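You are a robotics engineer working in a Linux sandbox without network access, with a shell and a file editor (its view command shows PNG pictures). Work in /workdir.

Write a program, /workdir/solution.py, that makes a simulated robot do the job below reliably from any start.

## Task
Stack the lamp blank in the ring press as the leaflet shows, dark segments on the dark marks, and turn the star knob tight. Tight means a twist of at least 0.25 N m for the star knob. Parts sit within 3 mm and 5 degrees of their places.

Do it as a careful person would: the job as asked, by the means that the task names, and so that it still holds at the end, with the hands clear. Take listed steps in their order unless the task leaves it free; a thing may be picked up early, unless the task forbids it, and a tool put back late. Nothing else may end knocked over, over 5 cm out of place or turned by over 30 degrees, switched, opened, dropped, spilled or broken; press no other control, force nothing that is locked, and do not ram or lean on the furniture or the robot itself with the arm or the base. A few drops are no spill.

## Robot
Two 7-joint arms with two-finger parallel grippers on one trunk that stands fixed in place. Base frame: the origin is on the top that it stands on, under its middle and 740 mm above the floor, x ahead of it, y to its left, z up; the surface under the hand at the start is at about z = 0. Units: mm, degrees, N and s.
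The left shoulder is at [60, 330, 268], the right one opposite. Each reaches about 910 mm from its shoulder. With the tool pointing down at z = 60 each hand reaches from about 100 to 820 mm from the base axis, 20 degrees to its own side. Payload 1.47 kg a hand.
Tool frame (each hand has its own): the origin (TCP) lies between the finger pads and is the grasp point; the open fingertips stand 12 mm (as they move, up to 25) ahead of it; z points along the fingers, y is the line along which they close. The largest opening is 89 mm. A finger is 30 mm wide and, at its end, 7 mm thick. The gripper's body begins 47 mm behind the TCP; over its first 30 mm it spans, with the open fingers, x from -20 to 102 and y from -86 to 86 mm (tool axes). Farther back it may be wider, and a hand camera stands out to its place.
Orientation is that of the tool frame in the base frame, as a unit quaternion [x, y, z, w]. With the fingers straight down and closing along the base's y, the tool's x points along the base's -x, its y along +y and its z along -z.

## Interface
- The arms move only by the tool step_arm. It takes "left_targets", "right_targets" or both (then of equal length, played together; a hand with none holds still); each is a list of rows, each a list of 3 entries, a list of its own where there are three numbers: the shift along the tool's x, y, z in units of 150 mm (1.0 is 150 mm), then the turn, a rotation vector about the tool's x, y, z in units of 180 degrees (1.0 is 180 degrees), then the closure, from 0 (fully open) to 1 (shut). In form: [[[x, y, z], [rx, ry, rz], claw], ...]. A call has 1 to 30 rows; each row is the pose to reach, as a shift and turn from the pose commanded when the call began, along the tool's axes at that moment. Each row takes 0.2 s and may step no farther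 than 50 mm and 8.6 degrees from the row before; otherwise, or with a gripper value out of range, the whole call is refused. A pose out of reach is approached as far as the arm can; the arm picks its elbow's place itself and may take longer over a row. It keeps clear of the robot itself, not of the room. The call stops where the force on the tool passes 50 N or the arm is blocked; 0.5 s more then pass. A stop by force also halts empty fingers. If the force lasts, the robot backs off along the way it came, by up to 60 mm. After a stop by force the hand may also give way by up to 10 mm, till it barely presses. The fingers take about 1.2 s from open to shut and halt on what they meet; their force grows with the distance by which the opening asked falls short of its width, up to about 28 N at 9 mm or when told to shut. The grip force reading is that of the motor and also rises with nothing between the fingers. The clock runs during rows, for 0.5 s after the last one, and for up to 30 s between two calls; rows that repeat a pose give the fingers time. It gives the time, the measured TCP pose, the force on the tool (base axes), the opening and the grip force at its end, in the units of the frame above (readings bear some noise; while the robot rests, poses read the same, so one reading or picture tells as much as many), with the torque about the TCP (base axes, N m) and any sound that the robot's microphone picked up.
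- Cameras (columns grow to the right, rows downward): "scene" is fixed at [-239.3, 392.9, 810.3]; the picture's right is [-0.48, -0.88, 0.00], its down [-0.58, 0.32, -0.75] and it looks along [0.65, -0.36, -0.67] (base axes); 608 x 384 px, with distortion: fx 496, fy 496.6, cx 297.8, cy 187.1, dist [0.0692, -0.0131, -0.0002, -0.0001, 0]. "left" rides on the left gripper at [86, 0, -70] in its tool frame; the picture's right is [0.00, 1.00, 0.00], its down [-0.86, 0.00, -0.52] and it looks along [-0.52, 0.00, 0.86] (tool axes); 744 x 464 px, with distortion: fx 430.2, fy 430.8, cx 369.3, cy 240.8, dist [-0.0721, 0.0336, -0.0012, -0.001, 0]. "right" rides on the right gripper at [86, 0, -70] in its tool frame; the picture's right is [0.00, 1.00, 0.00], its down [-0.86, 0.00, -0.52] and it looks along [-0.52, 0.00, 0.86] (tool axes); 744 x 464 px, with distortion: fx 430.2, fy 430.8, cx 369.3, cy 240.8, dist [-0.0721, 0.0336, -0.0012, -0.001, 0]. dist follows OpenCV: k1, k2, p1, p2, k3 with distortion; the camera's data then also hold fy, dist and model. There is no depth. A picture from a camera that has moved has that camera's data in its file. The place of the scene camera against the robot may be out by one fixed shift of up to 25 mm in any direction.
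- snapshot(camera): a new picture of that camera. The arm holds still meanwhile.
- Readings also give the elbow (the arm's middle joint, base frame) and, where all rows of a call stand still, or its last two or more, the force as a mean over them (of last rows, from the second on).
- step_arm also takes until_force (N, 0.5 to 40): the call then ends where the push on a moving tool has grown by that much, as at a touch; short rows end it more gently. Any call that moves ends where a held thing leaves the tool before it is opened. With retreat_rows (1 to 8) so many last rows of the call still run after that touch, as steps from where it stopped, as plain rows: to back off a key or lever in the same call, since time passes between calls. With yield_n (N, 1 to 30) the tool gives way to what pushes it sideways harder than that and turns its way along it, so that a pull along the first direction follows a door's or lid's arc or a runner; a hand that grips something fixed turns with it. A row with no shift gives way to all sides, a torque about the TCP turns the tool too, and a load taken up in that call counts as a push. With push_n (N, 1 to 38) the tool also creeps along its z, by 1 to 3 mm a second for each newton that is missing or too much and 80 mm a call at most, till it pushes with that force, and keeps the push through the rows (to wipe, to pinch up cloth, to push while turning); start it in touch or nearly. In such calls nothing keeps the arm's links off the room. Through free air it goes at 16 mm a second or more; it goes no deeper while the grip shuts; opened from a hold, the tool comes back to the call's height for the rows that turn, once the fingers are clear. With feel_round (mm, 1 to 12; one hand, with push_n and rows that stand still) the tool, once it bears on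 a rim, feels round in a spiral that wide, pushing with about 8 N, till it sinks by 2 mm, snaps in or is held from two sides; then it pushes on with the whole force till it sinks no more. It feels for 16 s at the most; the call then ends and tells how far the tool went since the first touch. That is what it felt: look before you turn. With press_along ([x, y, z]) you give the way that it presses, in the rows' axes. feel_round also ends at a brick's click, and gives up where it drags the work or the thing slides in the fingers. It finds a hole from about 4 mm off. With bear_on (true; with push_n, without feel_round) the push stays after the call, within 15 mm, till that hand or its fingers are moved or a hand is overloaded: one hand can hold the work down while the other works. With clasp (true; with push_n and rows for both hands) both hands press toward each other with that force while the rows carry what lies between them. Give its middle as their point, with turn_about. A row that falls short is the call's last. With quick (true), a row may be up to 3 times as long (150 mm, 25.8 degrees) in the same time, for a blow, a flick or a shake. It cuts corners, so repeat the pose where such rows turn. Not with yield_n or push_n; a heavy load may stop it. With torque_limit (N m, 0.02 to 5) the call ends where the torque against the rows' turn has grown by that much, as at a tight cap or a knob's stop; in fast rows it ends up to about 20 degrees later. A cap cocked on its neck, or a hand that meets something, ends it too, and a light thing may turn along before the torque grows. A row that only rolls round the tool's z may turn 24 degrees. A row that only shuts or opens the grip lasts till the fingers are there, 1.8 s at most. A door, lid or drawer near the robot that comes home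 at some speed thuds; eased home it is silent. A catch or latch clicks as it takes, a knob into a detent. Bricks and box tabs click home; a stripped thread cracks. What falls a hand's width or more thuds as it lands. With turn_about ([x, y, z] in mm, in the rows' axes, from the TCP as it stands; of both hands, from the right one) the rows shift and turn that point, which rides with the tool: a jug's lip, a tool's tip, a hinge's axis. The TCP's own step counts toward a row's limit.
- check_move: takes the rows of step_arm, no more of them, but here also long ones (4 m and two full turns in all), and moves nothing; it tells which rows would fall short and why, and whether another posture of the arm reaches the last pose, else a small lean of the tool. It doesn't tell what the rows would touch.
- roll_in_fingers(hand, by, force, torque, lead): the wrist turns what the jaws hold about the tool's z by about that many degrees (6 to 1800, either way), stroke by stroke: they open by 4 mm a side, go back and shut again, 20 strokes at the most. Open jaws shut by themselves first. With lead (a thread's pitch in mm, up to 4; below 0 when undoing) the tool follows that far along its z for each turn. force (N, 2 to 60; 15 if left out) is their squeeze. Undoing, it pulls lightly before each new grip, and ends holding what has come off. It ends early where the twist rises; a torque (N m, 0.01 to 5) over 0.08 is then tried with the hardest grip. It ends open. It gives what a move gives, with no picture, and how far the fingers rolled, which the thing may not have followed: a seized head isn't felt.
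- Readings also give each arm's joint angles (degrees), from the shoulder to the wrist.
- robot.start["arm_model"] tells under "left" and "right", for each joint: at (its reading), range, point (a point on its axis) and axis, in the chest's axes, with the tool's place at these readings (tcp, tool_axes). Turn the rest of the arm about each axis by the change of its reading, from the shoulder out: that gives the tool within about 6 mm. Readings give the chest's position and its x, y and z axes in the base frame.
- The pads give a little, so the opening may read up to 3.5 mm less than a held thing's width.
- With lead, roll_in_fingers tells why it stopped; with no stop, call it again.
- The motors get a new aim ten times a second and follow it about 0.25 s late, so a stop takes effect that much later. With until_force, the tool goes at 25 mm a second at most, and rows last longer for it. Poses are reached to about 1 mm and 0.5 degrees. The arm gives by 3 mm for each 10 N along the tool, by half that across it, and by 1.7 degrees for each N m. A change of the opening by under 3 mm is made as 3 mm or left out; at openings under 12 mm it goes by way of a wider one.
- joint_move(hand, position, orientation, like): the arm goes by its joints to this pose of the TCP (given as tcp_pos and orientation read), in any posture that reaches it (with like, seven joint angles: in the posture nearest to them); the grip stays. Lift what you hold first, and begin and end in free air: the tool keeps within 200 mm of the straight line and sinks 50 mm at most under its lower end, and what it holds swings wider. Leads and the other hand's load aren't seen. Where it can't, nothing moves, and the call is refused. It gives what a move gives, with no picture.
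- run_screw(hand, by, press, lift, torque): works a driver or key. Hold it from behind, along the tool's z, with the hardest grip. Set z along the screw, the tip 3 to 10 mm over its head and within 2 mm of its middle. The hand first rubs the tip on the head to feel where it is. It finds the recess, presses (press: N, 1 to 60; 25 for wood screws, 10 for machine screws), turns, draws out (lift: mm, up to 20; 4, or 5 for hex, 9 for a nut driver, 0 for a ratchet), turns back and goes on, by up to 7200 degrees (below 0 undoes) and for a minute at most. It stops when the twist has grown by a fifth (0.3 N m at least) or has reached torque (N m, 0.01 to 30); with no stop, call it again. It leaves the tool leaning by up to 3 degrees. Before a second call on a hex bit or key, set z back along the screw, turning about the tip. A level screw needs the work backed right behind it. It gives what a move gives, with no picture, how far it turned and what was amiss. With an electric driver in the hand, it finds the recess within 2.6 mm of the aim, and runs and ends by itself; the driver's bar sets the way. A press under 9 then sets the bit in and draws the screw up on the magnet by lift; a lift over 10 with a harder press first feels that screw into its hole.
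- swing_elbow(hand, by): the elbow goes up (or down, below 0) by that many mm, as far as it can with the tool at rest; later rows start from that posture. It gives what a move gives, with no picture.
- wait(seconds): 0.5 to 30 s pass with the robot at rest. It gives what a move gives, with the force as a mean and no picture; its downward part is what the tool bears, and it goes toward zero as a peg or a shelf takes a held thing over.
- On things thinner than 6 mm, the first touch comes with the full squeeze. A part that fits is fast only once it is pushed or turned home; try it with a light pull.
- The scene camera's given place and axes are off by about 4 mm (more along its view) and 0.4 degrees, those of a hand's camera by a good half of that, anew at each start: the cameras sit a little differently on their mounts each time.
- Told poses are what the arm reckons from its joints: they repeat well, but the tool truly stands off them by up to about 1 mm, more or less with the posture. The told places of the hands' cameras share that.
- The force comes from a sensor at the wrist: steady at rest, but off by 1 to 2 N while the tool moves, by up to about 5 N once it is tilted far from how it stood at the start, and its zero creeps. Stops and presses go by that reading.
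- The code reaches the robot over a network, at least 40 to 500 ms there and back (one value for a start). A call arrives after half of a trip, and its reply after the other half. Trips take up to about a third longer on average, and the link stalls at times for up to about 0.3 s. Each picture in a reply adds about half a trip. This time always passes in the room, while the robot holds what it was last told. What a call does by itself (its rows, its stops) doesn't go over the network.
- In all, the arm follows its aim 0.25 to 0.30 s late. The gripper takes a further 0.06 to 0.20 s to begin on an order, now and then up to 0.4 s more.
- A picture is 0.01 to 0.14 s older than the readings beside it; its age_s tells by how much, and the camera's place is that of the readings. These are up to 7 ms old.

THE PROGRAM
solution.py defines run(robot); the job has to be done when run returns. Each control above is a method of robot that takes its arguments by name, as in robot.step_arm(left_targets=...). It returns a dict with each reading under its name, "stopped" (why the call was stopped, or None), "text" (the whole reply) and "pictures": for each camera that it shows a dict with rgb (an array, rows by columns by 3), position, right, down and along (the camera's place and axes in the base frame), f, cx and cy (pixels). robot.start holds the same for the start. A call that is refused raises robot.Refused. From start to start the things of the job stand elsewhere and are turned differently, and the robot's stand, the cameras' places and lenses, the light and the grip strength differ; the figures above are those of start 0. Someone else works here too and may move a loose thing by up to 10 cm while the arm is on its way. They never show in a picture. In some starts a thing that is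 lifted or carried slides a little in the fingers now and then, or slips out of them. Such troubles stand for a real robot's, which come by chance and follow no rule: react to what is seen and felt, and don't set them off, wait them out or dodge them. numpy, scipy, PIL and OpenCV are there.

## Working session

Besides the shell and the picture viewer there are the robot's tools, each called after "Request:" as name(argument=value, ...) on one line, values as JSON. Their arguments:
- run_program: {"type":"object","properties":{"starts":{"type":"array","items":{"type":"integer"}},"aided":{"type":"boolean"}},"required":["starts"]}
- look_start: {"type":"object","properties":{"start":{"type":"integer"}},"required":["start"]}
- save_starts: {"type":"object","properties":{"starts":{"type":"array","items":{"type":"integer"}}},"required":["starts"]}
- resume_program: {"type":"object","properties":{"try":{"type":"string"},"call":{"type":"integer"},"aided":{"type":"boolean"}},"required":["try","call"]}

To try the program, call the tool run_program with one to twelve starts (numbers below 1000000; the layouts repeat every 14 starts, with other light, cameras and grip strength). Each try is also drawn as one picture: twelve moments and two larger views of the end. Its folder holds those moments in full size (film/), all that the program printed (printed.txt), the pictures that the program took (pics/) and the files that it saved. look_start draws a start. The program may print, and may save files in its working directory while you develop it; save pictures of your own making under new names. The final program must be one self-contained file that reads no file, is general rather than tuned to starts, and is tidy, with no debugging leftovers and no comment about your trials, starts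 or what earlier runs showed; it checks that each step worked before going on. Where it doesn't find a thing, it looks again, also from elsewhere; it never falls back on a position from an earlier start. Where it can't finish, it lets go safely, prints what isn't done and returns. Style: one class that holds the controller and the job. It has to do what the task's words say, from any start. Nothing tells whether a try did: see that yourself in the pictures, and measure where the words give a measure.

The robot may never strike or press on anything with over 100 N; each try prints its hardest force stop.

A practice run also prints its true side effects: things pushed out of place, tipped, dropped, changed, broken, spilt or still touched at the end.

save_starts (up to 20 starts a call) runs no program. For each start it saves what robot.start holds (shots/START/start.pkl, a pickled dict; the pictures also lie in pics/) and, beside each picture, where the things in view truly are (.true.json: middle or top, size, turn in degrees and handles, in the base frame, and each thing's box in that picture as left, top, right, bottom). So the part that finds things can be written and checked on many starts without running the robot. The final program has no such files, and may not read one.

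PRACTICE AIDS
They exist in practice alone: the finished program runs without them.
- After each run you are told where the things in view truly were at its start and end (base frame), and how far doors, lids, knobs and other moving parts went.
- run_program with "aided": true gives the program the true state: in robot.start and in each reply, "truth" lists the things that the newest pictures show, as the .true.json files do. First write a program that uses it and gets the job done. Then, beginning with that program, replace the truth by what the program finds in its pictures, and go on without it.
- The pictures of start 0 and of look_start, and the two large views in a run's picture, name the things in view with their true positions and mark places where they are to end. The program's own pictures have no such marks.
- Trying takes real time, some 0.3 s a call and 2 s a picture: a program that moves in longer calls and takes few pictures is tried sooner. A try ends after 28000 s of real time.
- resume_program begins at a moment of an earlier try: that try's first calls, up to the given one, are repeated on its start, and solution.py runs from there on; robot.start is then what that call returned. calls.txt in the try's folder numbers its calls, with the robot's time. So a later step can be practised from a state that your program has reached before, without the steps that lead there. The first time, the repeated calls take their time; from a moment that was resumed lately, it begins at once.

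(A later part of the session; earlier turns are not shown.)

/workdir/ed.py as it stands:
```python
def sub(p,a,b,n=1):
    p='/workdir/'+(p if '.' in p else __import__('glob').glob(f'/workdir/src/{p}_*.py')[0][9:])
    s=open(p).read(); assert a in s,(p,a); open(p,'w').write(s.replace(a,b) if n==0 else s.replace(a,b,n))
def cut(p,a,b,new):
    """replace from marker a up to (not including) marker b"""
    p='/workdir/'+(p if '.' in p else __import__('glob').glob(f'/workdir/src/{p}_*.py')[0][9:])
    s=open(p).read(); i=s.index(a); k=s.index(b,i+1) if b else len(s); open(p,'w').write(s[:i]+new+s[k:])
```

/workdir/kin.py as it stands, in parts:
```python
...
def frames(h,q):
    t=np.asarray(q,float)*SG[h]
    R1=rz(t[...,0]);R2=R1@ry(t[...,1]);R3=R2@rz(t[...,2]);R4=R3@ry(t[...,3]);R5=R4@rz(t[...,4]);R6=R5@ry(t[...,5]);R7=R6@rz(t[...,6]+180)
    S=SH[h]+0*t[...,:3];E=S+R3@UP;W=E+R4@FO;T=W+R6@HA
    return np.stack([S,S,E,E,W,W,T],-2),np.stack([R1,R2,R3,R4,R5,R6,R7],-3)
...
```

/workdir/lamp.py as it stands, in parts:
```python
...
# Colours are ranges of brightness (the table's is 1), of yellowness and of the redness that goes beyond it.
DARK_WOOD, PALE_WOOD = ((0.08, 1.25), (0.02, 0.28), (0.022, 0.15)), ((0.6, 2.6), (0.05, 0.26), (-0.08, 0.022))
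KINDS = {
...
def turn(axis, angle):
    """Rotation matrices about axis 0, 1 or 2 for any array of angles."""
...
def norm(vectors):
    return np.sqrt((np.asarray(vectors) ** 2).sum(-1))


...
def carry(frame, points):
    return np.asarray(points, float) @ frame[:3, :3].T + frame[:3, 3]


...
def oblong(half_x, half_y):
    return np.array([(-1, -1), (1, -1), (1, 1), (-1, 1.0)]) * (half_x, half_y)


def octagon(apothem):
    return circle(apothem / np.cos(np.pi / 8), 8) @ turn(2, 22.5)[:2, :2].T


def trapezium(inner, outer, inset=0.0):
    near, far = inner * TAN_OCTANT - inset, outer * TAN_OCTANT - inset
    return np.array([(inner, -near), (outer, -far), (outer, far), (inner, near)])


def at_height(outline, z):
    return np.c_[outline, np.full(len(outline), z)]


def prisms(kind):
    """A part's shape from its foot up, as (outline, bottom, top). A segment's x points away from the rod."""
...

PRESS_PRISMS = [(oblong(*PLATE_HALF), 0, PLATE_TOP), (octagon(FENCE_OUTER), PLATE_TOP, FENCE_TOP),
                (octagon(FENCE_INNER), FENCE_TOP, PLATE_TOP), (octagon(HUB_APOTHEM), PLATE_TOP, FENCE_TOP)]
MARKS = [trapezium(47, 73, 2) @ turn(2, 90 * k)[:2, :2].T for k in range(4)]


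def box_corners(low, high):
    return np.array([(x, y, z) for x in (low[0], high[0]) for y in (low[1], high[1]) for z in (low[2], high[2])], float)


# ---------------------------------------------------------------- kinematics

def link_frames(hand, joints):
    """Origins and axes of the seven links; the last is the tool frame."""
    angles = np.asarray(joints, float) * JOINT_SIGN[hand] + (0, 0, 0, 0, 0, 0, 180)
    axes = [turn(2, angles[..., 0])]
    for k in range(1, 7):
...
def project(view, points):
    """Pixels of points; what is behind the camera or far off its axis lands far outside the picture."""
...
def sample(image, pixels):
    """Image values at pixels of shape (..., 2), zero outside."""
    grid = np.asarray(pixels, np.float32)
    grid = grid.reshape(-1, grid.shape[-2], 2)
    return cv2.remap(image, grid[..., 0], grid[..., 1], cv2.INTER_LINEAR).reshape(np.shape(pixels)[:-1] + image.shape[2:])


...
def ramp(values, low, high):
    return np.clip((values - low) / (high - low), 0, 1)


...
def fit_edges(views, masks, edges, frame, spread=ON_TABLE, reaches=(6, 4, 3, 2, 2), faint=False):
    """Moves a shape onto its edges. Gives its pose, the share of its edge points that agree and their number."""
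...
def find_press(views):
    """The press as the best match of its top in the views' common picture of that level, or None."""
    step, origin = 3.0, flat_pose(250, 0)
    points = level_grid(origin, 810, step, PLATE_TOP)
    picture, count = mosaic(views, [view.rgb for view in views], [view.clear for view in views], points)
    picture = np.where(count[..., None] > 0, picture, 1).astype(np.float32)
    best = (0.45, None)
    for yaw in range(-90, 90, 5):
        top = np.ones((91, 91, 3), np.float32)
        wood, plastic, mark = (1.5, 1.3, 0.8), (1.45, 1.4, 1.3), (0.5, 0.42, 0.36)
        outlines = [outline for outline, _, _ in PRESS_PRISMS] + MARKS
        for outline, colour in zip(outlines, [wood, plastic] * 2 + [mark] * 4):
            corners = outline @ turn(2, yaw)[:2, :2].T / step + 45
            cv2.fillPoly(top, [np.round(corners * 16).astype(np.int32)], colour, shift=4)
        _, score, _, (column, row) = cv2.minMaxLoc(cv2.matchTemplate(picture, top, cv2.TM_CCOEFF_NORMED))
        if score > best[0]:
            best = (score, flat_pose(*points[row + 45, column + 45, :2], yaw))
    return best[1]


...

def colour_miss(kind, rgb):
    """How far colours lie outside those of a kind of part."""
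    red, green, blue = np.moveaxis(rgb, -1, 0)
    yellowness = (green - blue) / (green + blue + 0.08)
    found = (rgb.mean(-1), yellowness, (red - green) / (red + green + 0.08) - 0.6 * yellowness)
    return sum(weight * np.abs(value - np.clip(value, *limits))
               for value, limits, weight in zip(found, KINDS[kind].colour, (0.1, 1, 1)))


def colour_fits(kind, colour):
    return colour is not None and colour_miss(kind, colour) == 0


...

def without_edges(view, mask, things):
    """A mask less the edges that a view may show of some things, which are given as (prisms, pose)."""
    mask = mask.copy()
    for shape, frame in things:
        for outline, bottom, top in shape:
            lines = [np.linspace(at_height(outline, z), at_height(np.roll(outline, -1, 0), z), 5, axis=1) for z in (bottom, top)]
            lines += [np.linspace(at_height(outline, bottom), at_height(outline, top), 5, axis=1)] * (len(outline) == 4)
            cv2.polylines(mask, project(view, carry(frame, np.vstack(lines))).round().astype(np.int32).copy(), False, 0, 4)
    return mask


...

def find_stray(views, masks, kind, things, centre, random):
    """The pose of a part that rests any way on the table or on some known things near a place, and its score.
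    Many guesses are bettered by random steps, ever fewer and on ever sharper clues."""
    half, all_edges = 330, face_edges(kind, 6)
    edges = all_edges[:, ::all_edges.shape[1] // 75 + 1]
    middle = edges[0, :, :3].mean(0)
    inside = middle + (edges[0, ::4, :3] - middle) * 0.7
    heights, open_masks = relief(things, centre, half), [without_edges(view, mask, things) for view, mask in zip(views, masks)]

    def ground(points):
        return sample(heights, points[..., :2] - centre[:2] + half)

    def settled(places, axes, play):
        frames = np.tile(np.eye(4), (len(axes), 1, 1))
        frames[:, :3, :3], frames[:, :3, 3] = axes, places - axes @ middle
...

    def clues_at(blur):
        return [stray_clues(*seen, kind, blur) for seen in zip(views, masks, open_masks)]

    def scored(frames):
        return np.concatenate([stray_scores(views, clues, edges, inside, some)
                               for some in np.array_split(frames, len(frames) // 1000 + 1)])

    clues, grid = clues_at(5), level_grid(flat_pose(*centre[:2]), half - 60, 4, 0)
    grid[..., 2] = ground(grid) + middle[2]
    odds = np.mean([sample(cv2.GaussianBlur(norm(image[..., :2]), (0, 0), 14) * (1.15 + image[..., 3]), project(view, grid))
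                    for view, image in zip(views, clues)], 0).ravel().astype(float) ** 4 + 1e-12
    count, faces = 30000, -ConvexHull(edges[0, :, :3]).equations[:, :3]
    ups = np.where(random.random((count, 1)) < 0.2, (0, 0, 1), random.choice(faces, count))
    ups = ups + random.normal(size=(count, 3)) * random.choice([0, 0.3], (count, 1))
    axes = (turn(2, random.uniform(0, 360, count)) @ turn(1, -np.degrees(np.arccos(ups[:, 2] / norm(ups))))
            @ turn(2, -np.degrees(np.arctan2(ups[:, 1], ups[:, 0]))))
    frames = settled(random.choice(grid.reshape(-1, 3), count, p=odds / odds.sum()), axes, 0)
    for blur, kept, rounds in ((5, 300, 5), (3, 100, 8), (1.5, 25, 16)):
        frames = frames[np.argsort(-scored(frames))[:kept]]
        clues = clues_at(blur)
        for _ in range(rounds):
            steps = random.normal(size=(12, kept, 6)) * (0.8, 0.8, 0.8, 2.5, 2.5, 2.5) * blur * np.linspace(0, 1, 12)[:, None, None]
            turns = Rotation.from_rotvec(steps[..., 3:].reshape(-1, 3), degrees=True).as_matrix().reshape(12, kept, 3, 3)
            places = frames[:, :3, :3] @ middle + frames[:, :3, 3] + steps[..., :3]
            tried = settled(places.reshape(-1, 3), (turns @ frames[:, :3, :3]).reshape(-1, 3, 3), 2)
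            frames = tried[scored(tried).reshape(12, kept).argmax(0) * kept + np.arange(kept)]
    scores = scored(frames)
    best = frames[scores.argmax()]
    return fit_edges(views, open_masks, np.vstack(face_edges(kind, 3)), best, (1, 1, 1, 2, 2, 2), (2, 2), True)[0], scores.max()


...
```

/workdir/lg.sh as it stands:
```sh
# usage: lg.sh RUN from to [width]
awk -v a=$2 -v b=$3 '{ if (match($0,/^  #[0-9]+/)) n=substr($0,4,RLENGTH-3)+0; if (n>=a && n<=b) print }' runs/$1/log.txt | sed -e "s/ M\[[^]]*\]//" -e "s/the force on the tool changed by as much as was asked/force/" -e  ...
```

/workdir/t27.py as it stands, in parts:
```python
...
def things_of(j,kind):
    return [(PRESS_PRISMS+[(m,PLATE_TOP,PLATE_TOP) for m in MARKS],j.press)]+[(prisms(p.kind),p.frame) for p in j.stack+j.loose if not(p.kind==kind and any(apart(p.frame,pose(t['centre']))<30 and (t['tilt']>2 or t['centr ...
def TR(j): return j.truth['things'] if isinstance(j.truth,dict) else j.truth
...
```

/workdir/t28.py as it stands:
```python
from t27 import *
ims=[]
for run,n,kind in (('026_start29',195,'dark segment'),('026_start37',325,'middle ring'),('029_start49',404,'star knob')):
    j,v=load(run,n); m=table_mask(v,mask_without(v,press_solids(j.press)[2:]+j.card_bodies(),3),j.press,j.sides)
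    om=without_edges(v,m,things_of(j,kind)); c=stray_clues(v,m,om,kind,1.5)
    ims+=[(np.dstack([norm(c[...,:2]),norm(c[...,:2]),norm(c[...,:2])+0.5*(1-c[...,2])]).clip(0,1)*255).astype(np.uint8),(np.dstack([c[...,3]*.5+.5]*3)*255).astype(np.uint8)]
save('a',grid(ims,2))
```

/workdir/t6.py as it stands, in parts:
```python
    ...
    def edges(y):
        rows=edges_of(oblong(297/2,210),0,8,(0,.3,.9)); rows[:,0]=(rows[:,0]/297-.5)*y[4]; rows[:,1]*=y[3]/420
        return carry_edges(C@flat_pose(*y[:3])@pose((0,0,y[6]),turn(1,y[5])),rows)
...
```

View /workdir/pics/a.png

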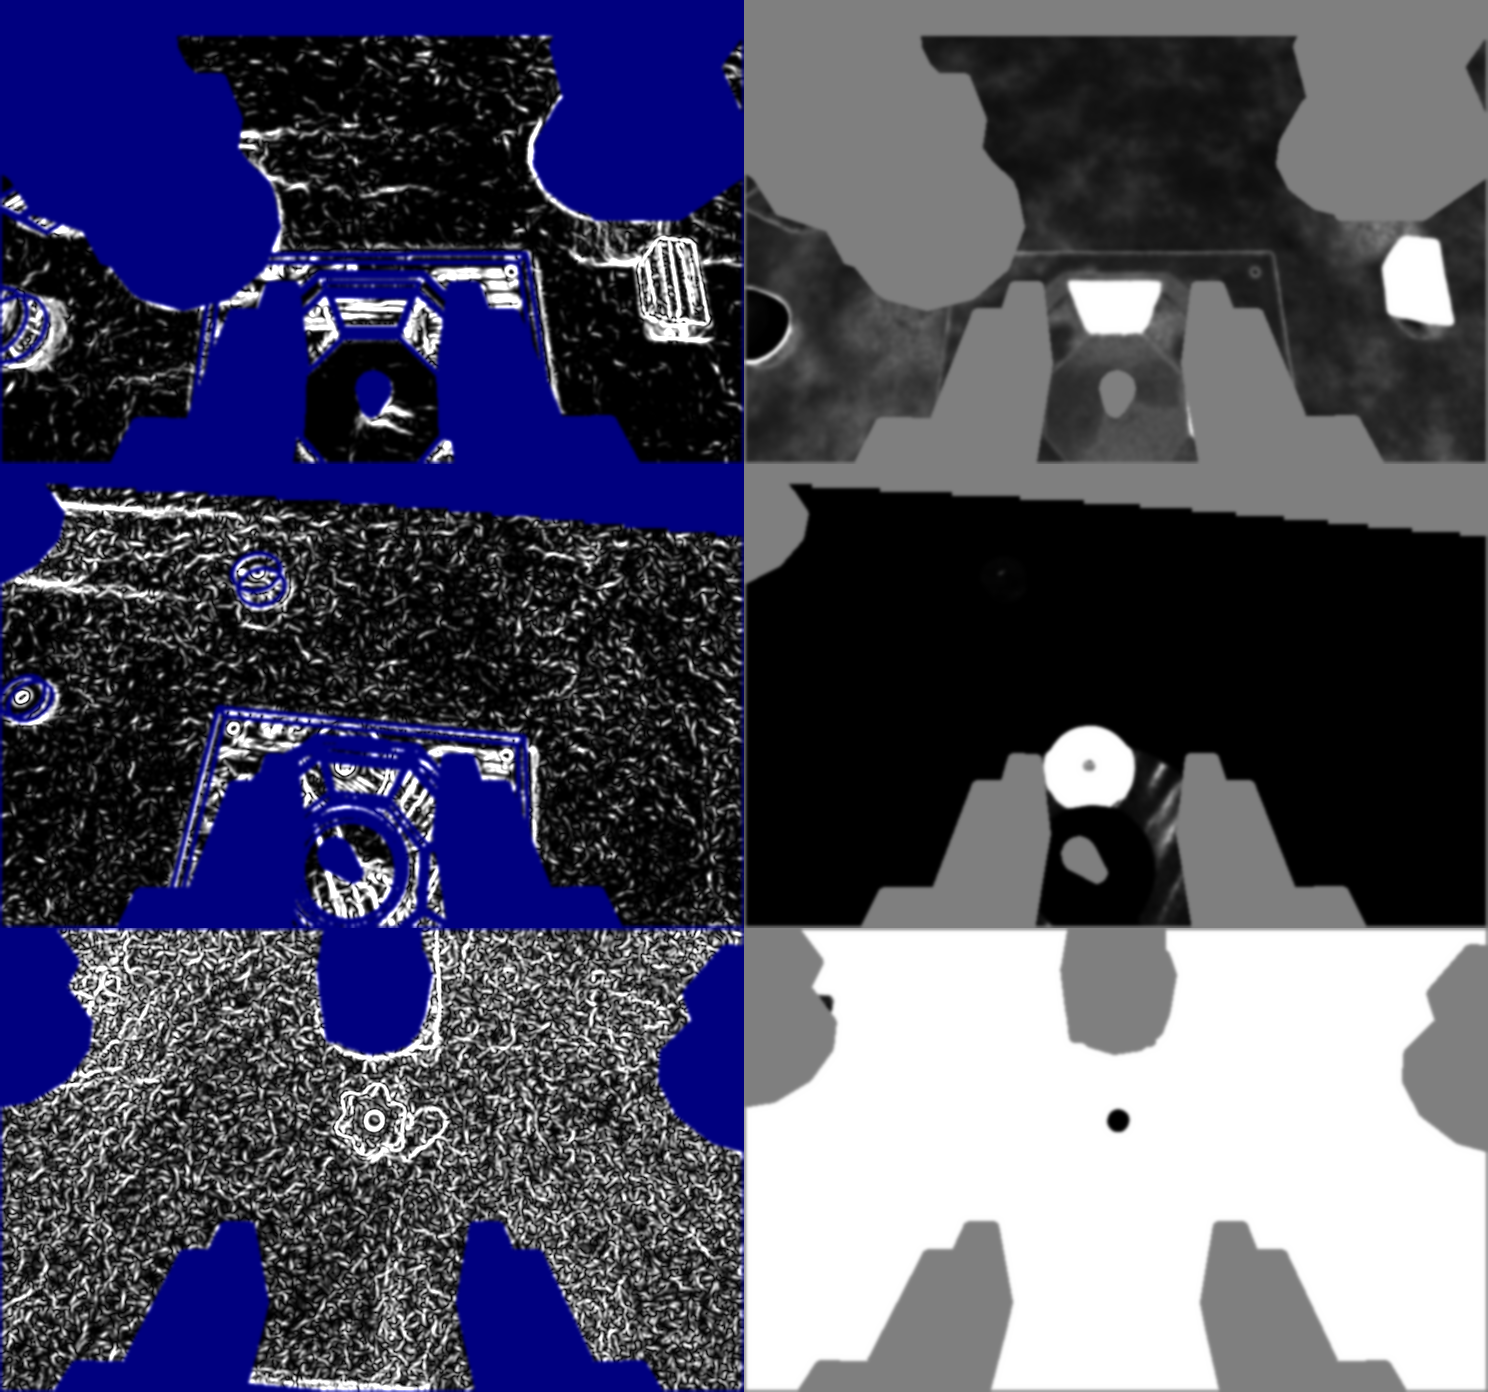

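```bash
cd /workdir && cat > /tmp/e4.py <<'EOF'
from ed import *
cut('a','PRESS_PRISMS = [','def box_corners','''MARKS = [trapezium(47, 73, 2) @ turn(2, 90 * k)[:2, :2].T for k in range(4)]
FENCES = [trapezium(FENCE_INNER, FENCE_OUTER) @ turn(2, 45 * k)[:2, :2].T for k in range(8)]
PRESS_PRISMS = ([(oblong(*PLATE_HALF), 0, PLATE_TOP)] + [(mark, PLATE_TOP, PLATE_TOP + 0.1) for mark in MARKS]
                + [(outline, PLATE_TOP, FENCE_TOP) for outline in FENCES + [octagon(HUB_APOTHEM)]])


def placed(shape, frame):
    """The prisms of a thing that lies flat, in the base frame."""
    return [(carry(frame, at_height(outline, 0))[:, :2], frame[2, 3] + bottom, frame[2, 3] + top)
            for outline, bottom, top in shape]


''')
cut('c','''        outlines = [outline''','''            corners = outline @''','''        for (outline, _, _), colour in zip(PRESS_PRISMS, [wood] + [mark] * 4 + [plastic] * 9):
''')
cut('d','def colour_miss','def colour_fits','''def hues(rgb):
    """Brightness, yellowness and the redness that goes beyond it."""
    red, green, blue = np.moveaxis(rgb, -1, 0)
    yellowness = (green - blue) / (green + blue + 0.08)
    return np.stack([rgb.mean(-1), yellowness, (red - green) / (red + green + 0.08) - 0.6 * yellowness], -1)


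def colour_miss(kind, rgb):
    """How far colours lie outside those of a kind of part."""
    found = hues(rgb)
    return np.abs(found - found.clip(*np.transpose(KINDS[kind].colour))) @ (0.1, 1, 1)


''')
cut('d','def without_edges','def find_stray','''def expected_faces(view, blocks):
    """How a view would show some prisms: with a number for each wall and each top, and 0 for the table."""
    faces = np.zeros(view.clear.shape, np.uint8)
    layers = [(z, 2 * k + 1 + (z == top), outline) for k, (outline, bottom, top) in enumerate(blocks)
              for z in np.linspace(bottom, top, int(top - bottom) // 2 + 2)]
    for z, number, outline in sorted(layers, key=lambda layer: layer[:2]):
        pixels = project(view, at_height(outline, z))
        if np.abs(pixels).max() < 3000:
            cv2.fillPoly(faces, [pixels.round().astype(np.int32)], int(number))
    return faces


def relief(blocks, centre, half):
    """The height of some prisms for each mm of a square, a little drawn in at their walls."""
    heights = np.zeros((2 * half,) * 2, np.float32)
    for outline, _, top in sorted(blocks, key=lambda block: block[2]):
        cv2.fillPoly(heights, [(outline - centre[:2] + half).round().astype(np.int32)], top)
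    return cv2.erode(heights, np.ones((7, 7), np.uint8))


def stray_clues(view, mask, kind, blocks):
    """An image of the edges that no known thing accounts for, as vectors at twice their angle; of where edges count;
    and of the colour: 1 where it is the part's, 0 where it is also the one expected there, -1 where it is neither."""
    faces, smooth = expected_faces(view, blocks), cv2.GaussianBlur(view.rgb, (0, 0), 1.2)
    counts = mask * (cv2.morphologyEx(faces, cv2.MORPH_GRADIENT, np.ones((5, 5), np.uint8)) == 0)
    colours = hues(smooth)
    colours[..., 0] = np.log(colours[..., 0] + 0.05)
    slopes = (cv2.Sobel(colours, -1, 1, 0) + 1j * cv2.Sobel(colours, -1, 0, 1)) * (1, 3, 3) / 8
    doubled = -(slopes ** 2).sum(-1)
    step = np.sqrt(np.abs(doubled))
    doubled *= counts * ramp(step, 0.015, 0.05) * ramp(step / (cv2.GaussianBlur(step, (0, 0), 3) + 1e-3), 0.9, 1.4) / (step ** 2 + 1e-9)
    usual = np.zeros((256, 3))
    for number in np.unique(faces[counts > 0]):
        usual[number] = np.median(colours[(faces == number) & (counts > 0)], 0)
    expected = np.exp(-norm((colours - usual[faces]) * (4 * (kind not in WOODEN), 20, 25)) ** 2)
    suits = np.exp(-colour_miss(kind, smooth) / 0.015)
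    return np.dstack([doubled.real, doubled.imag, counts, (suits * (2 - expected) - 1) * (counts > 0)]).astype(np.float32)


def softened(clues, blur):
    """Clues spread over some pixels, with their edges as strong as before."""
    clues = cv2.GaussianBlur(clues, (0, 0), blur)
    clues[..., :2] /= np.maximum(norm(clues[..., :2]), 1 / np.hypot(blur, 1))[..., None]
    return clues


def stray_scores(views, clues, edges, frames):
    """How well each of some poses of a part suits the clues: by its edges, and by the colour in and round it."""
    axes, places = frames[:, :3, :3].swapaxes(1, 2), frames[:, None, :3, 3]
    points, along, found, sought, colour = edges[0, :, :3] @ axes + places, edges[0, :, 3:6] @ axes, 0, 0, 0
    for view, image in zip(views, clues):
        sight = (axes @ (view.frame[:3, 3] - places).swapaxes(1, 2))[..., 0]
        faces = sum(sight @ normals.T > 0.08 * norm(sight)[:, None] for normals in edges[..., 6:9])
        weight, pixels = np.choose(faces, (0, 1, 0.6)), project(view, points)
        doubled = ((project(view, points + along) - pixels) @ (1, 1j)) ** 2
        doubled /= np.abs(doubled) + 1e-6
        there, spokes = sample(image, pixels), pixels - pixels.mean(1, keepdims=True)
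        found += (weight * (there[..., 0] * doubled.real + there[..., 1] * doubled.imag)).sum(1)
        sought += (weight * (0.4 + 0.6 * there[..., 2])).sum(1)
        inside, outside = (sample(image[..., 3], pixels + share * spokes) for share in (-0.25, 0.22))
        colour += inside.mean(1) - (outside.clip(0) * (faces == 1)).sum(1) / ((faces == 1).sum(1) + 1)
    return 0.6 * found / sought + 0.4 * colour / len(views)


''')
sub('d','''def find_stray(views, masks, kind, things, centre, random):
    """The pose of a part that rests any way on the table or on some known things near''','''def find_stray(views, masks, kind, blocks, centre, random):
    """The pose of a part that rests any way on the table or on some known prisms near''')
cut('d','    inside = middle + (edges','    def ground','''    heights, sharp = relief(blocks, centre, half), [stray_clues(view, mask, kind, blocks) for view, mask in zip(views, masks)]

''')
cut('d','    def clues_at','    def scored','')
sub('d','edges, inside, some)','edges, some)')
sub('d','clues, grid = clues_at(5),','clues, grid = [softened(image, 5) for image in sharp],')
sub('d','clues = clues_at(blur)','clues = [softened(image, blur) for image in sharp]')
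sub('d','fit_edges(views, open_masks, np','fit_edges(views, [image[..., 2] for image in sharp], np')
sub('a','((0.6, 2.6), (0.05, 0.26), (-0.08, 0.022))','((0.6, 2.6), (0.05, 0.22), (-0.05, 0.022))')
sub('t27.py',"[(PRESS_PRISMS+[(m,PLATE_TOP,PLATE_TOP) for m in MARKS],j.press)]+[(prisms(p.kind),p.frame) for p in j.stack+j.loose if","placed(PRESS_PRISMS,j.press)+[b for p in j.stack+j.loose for b in placed(prisms(p.kind),p.frame) if")
sub('t28.py',"om=without_edges(v,m,things_of(j,kind)); c=stray_clues(v,m,om,kind,1.5)","c=softened(stray_clues(v,m,kind,things_of(j,kind)),1.5)")
EOF
PYTHONPATH=.:$PYTHONPATH python3 /tmp/e4.py; python3 t28.py; cp pics/a.png pics/b.png; python3 t27.py 026_start29:dark:195 026_start29:dark:193 026_start37:middle:325 026_start37:middle:325,327,329 026_start37:middle:329 029_start49:star:404 029_start49:star:404,407,410
```

```text
026_start29:dark:195 score 0.96 [113.71  31.49  13.78] tilt 89.0 xz 1.00 dark segment [115.0, 28.0, 15.0] 90 1s
026_start29:dark:195 score 0.96 [113.45  31.92  13.23] tilt 89.0 xz 1.00 dark segment [115.0, 28.0, 15.0] 90 1s
026_start29:dark:193 score 0.42 [ 264.96 -206.05   65.62] tilt 98.5 xz 0.36 dark segment [255.0, -190.0, 31.0] 0 1s
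026_start29:dark:193 score 0.43 [ 265.4  -208.58   67.52] tilt 97.8 xz 0.35 dark segment [255.0, -190.0, 31.0] 0 1s
026_start37:middle:325 score 0.74 [451.21 109.44  72.27] tilt 10.4 xz 0.12 middle neck ring [451.0, 110.0, 68.0] 0 1s
026_start37:middle:325 score 0.74 [451.38 109.83  72.87] tilt 12.7 xz -0.22 middle neck ring [451.0, 110.0, 68.0] 0 1s
026_start37:middle:325,327,329 score 0.43 [450.6  108.17  69.06] tilt 2.3 xz 0.04 middle neck ring [451.0, 110.0, 68.0] 0 2s
026_start37:middle:325,327,329 score 0.43 [450.65 108.11  69.13] tilt 177.5 xz 0.04 middle neck ring [451.0, 110.0, 68.0] 0 2s
026_start37:middle:329 score 0.43 [473.14 -44.66  44.16] tilt 90.3 xz 0.19 dark segment [460.0, -5.0, 31.0] 0 1s
026_start37:middle:329 score 0.42 [460.17 -44.56  40.48] tilt 90.4 xz -0.27 dark segment [460.0, -5.0, 31.0] 0 1s
029_start49:star:404 score 0.53 [-9.22 42.64 26.83] tilt 79.0 xz 0.31 star knob [128.0, 3.0, 19.0] 41 1s
029_start49:star:404 score 0.52 [-7.44 42.77 25.84] tilt 79.7 xz -0.92 star knob [128.0, 3.0, 19.0] 41 1s
029_start49:star:404,407,410 score 0.44 [128.57   1.81  20.11] tilt 42.4 xz -0.10 star knob [128.0, 3.0, 19.0] 41 2s
029_start49:star:404,407,410 score 0.44 [128.61   1.77  20.35] tilt 43.1 xz -0.53 star knob [128.0, 3.0, 19.0] 41 2s
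```

View /workdir/pics/a.png

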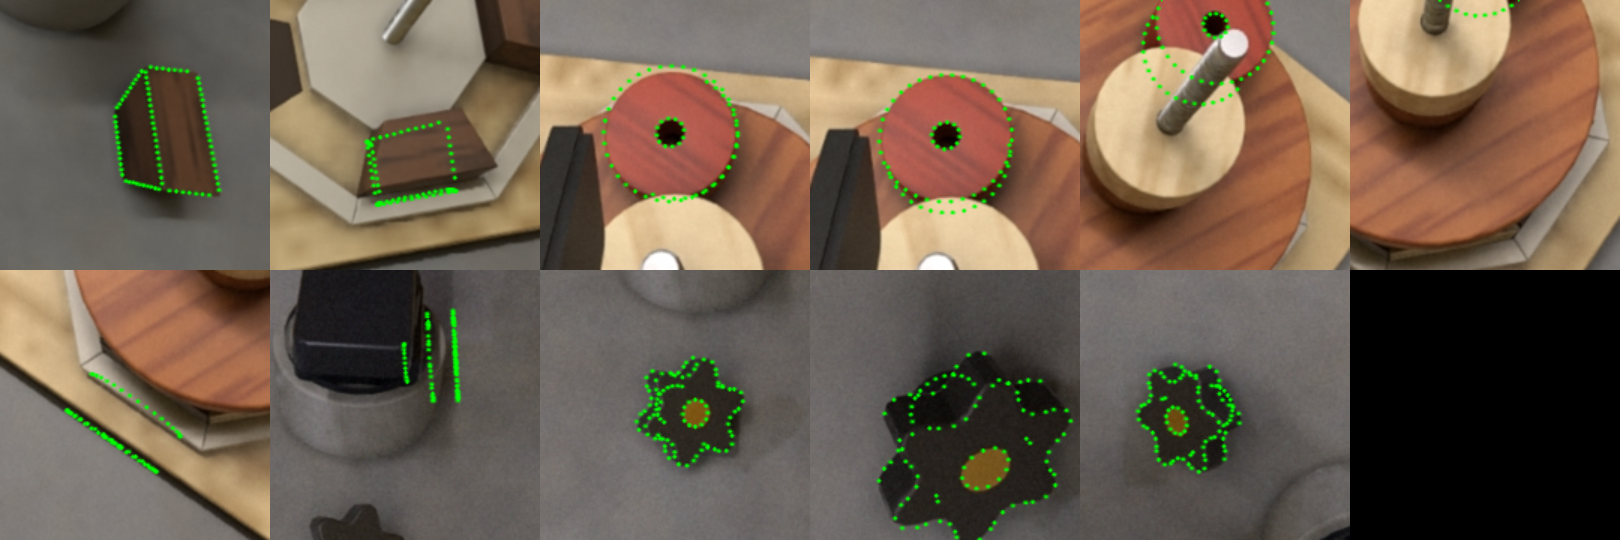

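```bash
cd /workdir && bash lg.sh 026_start29 174 181 260; bash lg.sh 029_start49 392 398 260;  bash lg.sh 026_start37 314 319 260
```

```text
  #174 t336 joint r  dq5 p[-330.8 -105.2  273.5] F[ 0.2  0.9 -0.3] op41.9 g0.0  
  #175 t338 joint l  dq14 p[144.2 -78.7 186.6] F[ 2.2 -0.2  0.6] op0.0 g16.9 STOP stopped: the held thing left the tool heard: thud | stopped (left hand): the held thing left the tool; the commanded pose is now the measured one
  #176 t340 joint l  dq7 p[ 134.9 -160.7  252.2] F[0.2 0.3 0.8] op0.0 g17.2  
  #177 t342 joint l  dq1 p[ 172.3 -220.8  235.3] F[0.5 0.6 0.9] op0.0 g17.3  
  #178 t344 joint l  dq3 p[ 200.8 -258.2  138.3] F[0.  0.8 1. ] op0.0 g17.4  
 carry_to[None] -> [(194.4,-257.9,98.0 y-89.9) (194.4,-255.9,64.0 y-89.9) (194.4,-255.9,28.0 y-89.9) (194.4,-249.9,28.0 y-89.9) (194.4,-249.9,18.0 y-89.9)] [22s]
  #179 t345 step_ l 2  p[ 200.9 -255.1  104.4] F[-0.2  0.6  0.9] op0.0 g17.3  
 suspect[[ 200.9 -255.1  104.4] 250] -> None
  #180 t347 step_ l 1  p[ 200.8 -255.1  104.3] F[-0.2  0.4  1.2] op59.5 g0.0  
  #181 t348 step_ l 2  p[ 200.7 -259.1  138.5] F[0.2 0.8 0.4] op59.5 g0.1  
 put_in -> None [25s]
=== state 181 stack 3 loose 10 unseen 412
search() real367
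  #392 t766 joint r  dq2 p[ 477.7 -203.4  321.3] F[ 0.3  0.7 -0.7] op48.0 g0.1  
  #393 t768 joint r  dq6 p[ 453.5 -351.7  388.3] F[ 0.  -0.6 -0.5] op48.0 g0.1  
  #394 t770 joint l  dq1 p[349.2 232.5 366.4] F[-0.5  0.4 -1. ] op73.9 g0.0  
  #395 t772 joint l  dq1 p[302.5  84.1 210.8] F[-0.5  0.  -0.6] op73.9 g0.0  
  #396 t773 joint l  dq3 p[137.7   3.2  98.2] F[-0.1  0.2 -0.7] op73.9 g0.0  
  #397 look left by pick
  upd star knob(134.8,0.5,0.0 y6.8) by 1.7 true [135.0, 1.0, 15.0] yaw67 tilt0
  #398 t775 step_ l 1  p[139.3   0.1  75.6] F[-0.6  0.3 -0.5] op73.9 g0.0  
  #314 t566 joint l  dq4 p[451.8  99.2 201.1] F[-0.1 -0.9  0.5] op17.2 g1.8 STOP stopped: the held thing left the tool stopped (left hand): the held thing left the tool; the commanded pose is now the measured one
  #315 t567 joint l  dq6 p[457.3  60.2 235.3] F[-0.5 -1.1  0. ] op0.0 g16.3  
 carry_to[None] -> [(459.2,54.6,205.5 y20.1) (459.2,54.6,180.5 y20.1) (459.2,54.6,100.0 y20.1)] [5s]
  #316 t568 step_ l 2  p[457.1  59.9 210. ] F[-0.8 -1.2  0.4] op0.0 g16.3  
 suspect[[457.1  59.9 210. ] 250] -> None
  #317 t570 step_ l 1  p[457.1  60.1 210. ] F[-0.7 -1.1  0.2] op60.0 g0.0  
  #318 t572 step_ l 2  p[457.6  61.2 235.9] F[-0.2 -1.2  0.4] op60.0 g0.0  
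 put_in -> None [8s]
=== state 318 stack 10 loose 3 unseen 449
search() real519
  #319 t574 joint l  dq2 p[643.4 163.7 305.5] F[-3.6 -2.5 -0.3] op60.0 g0.1  
```

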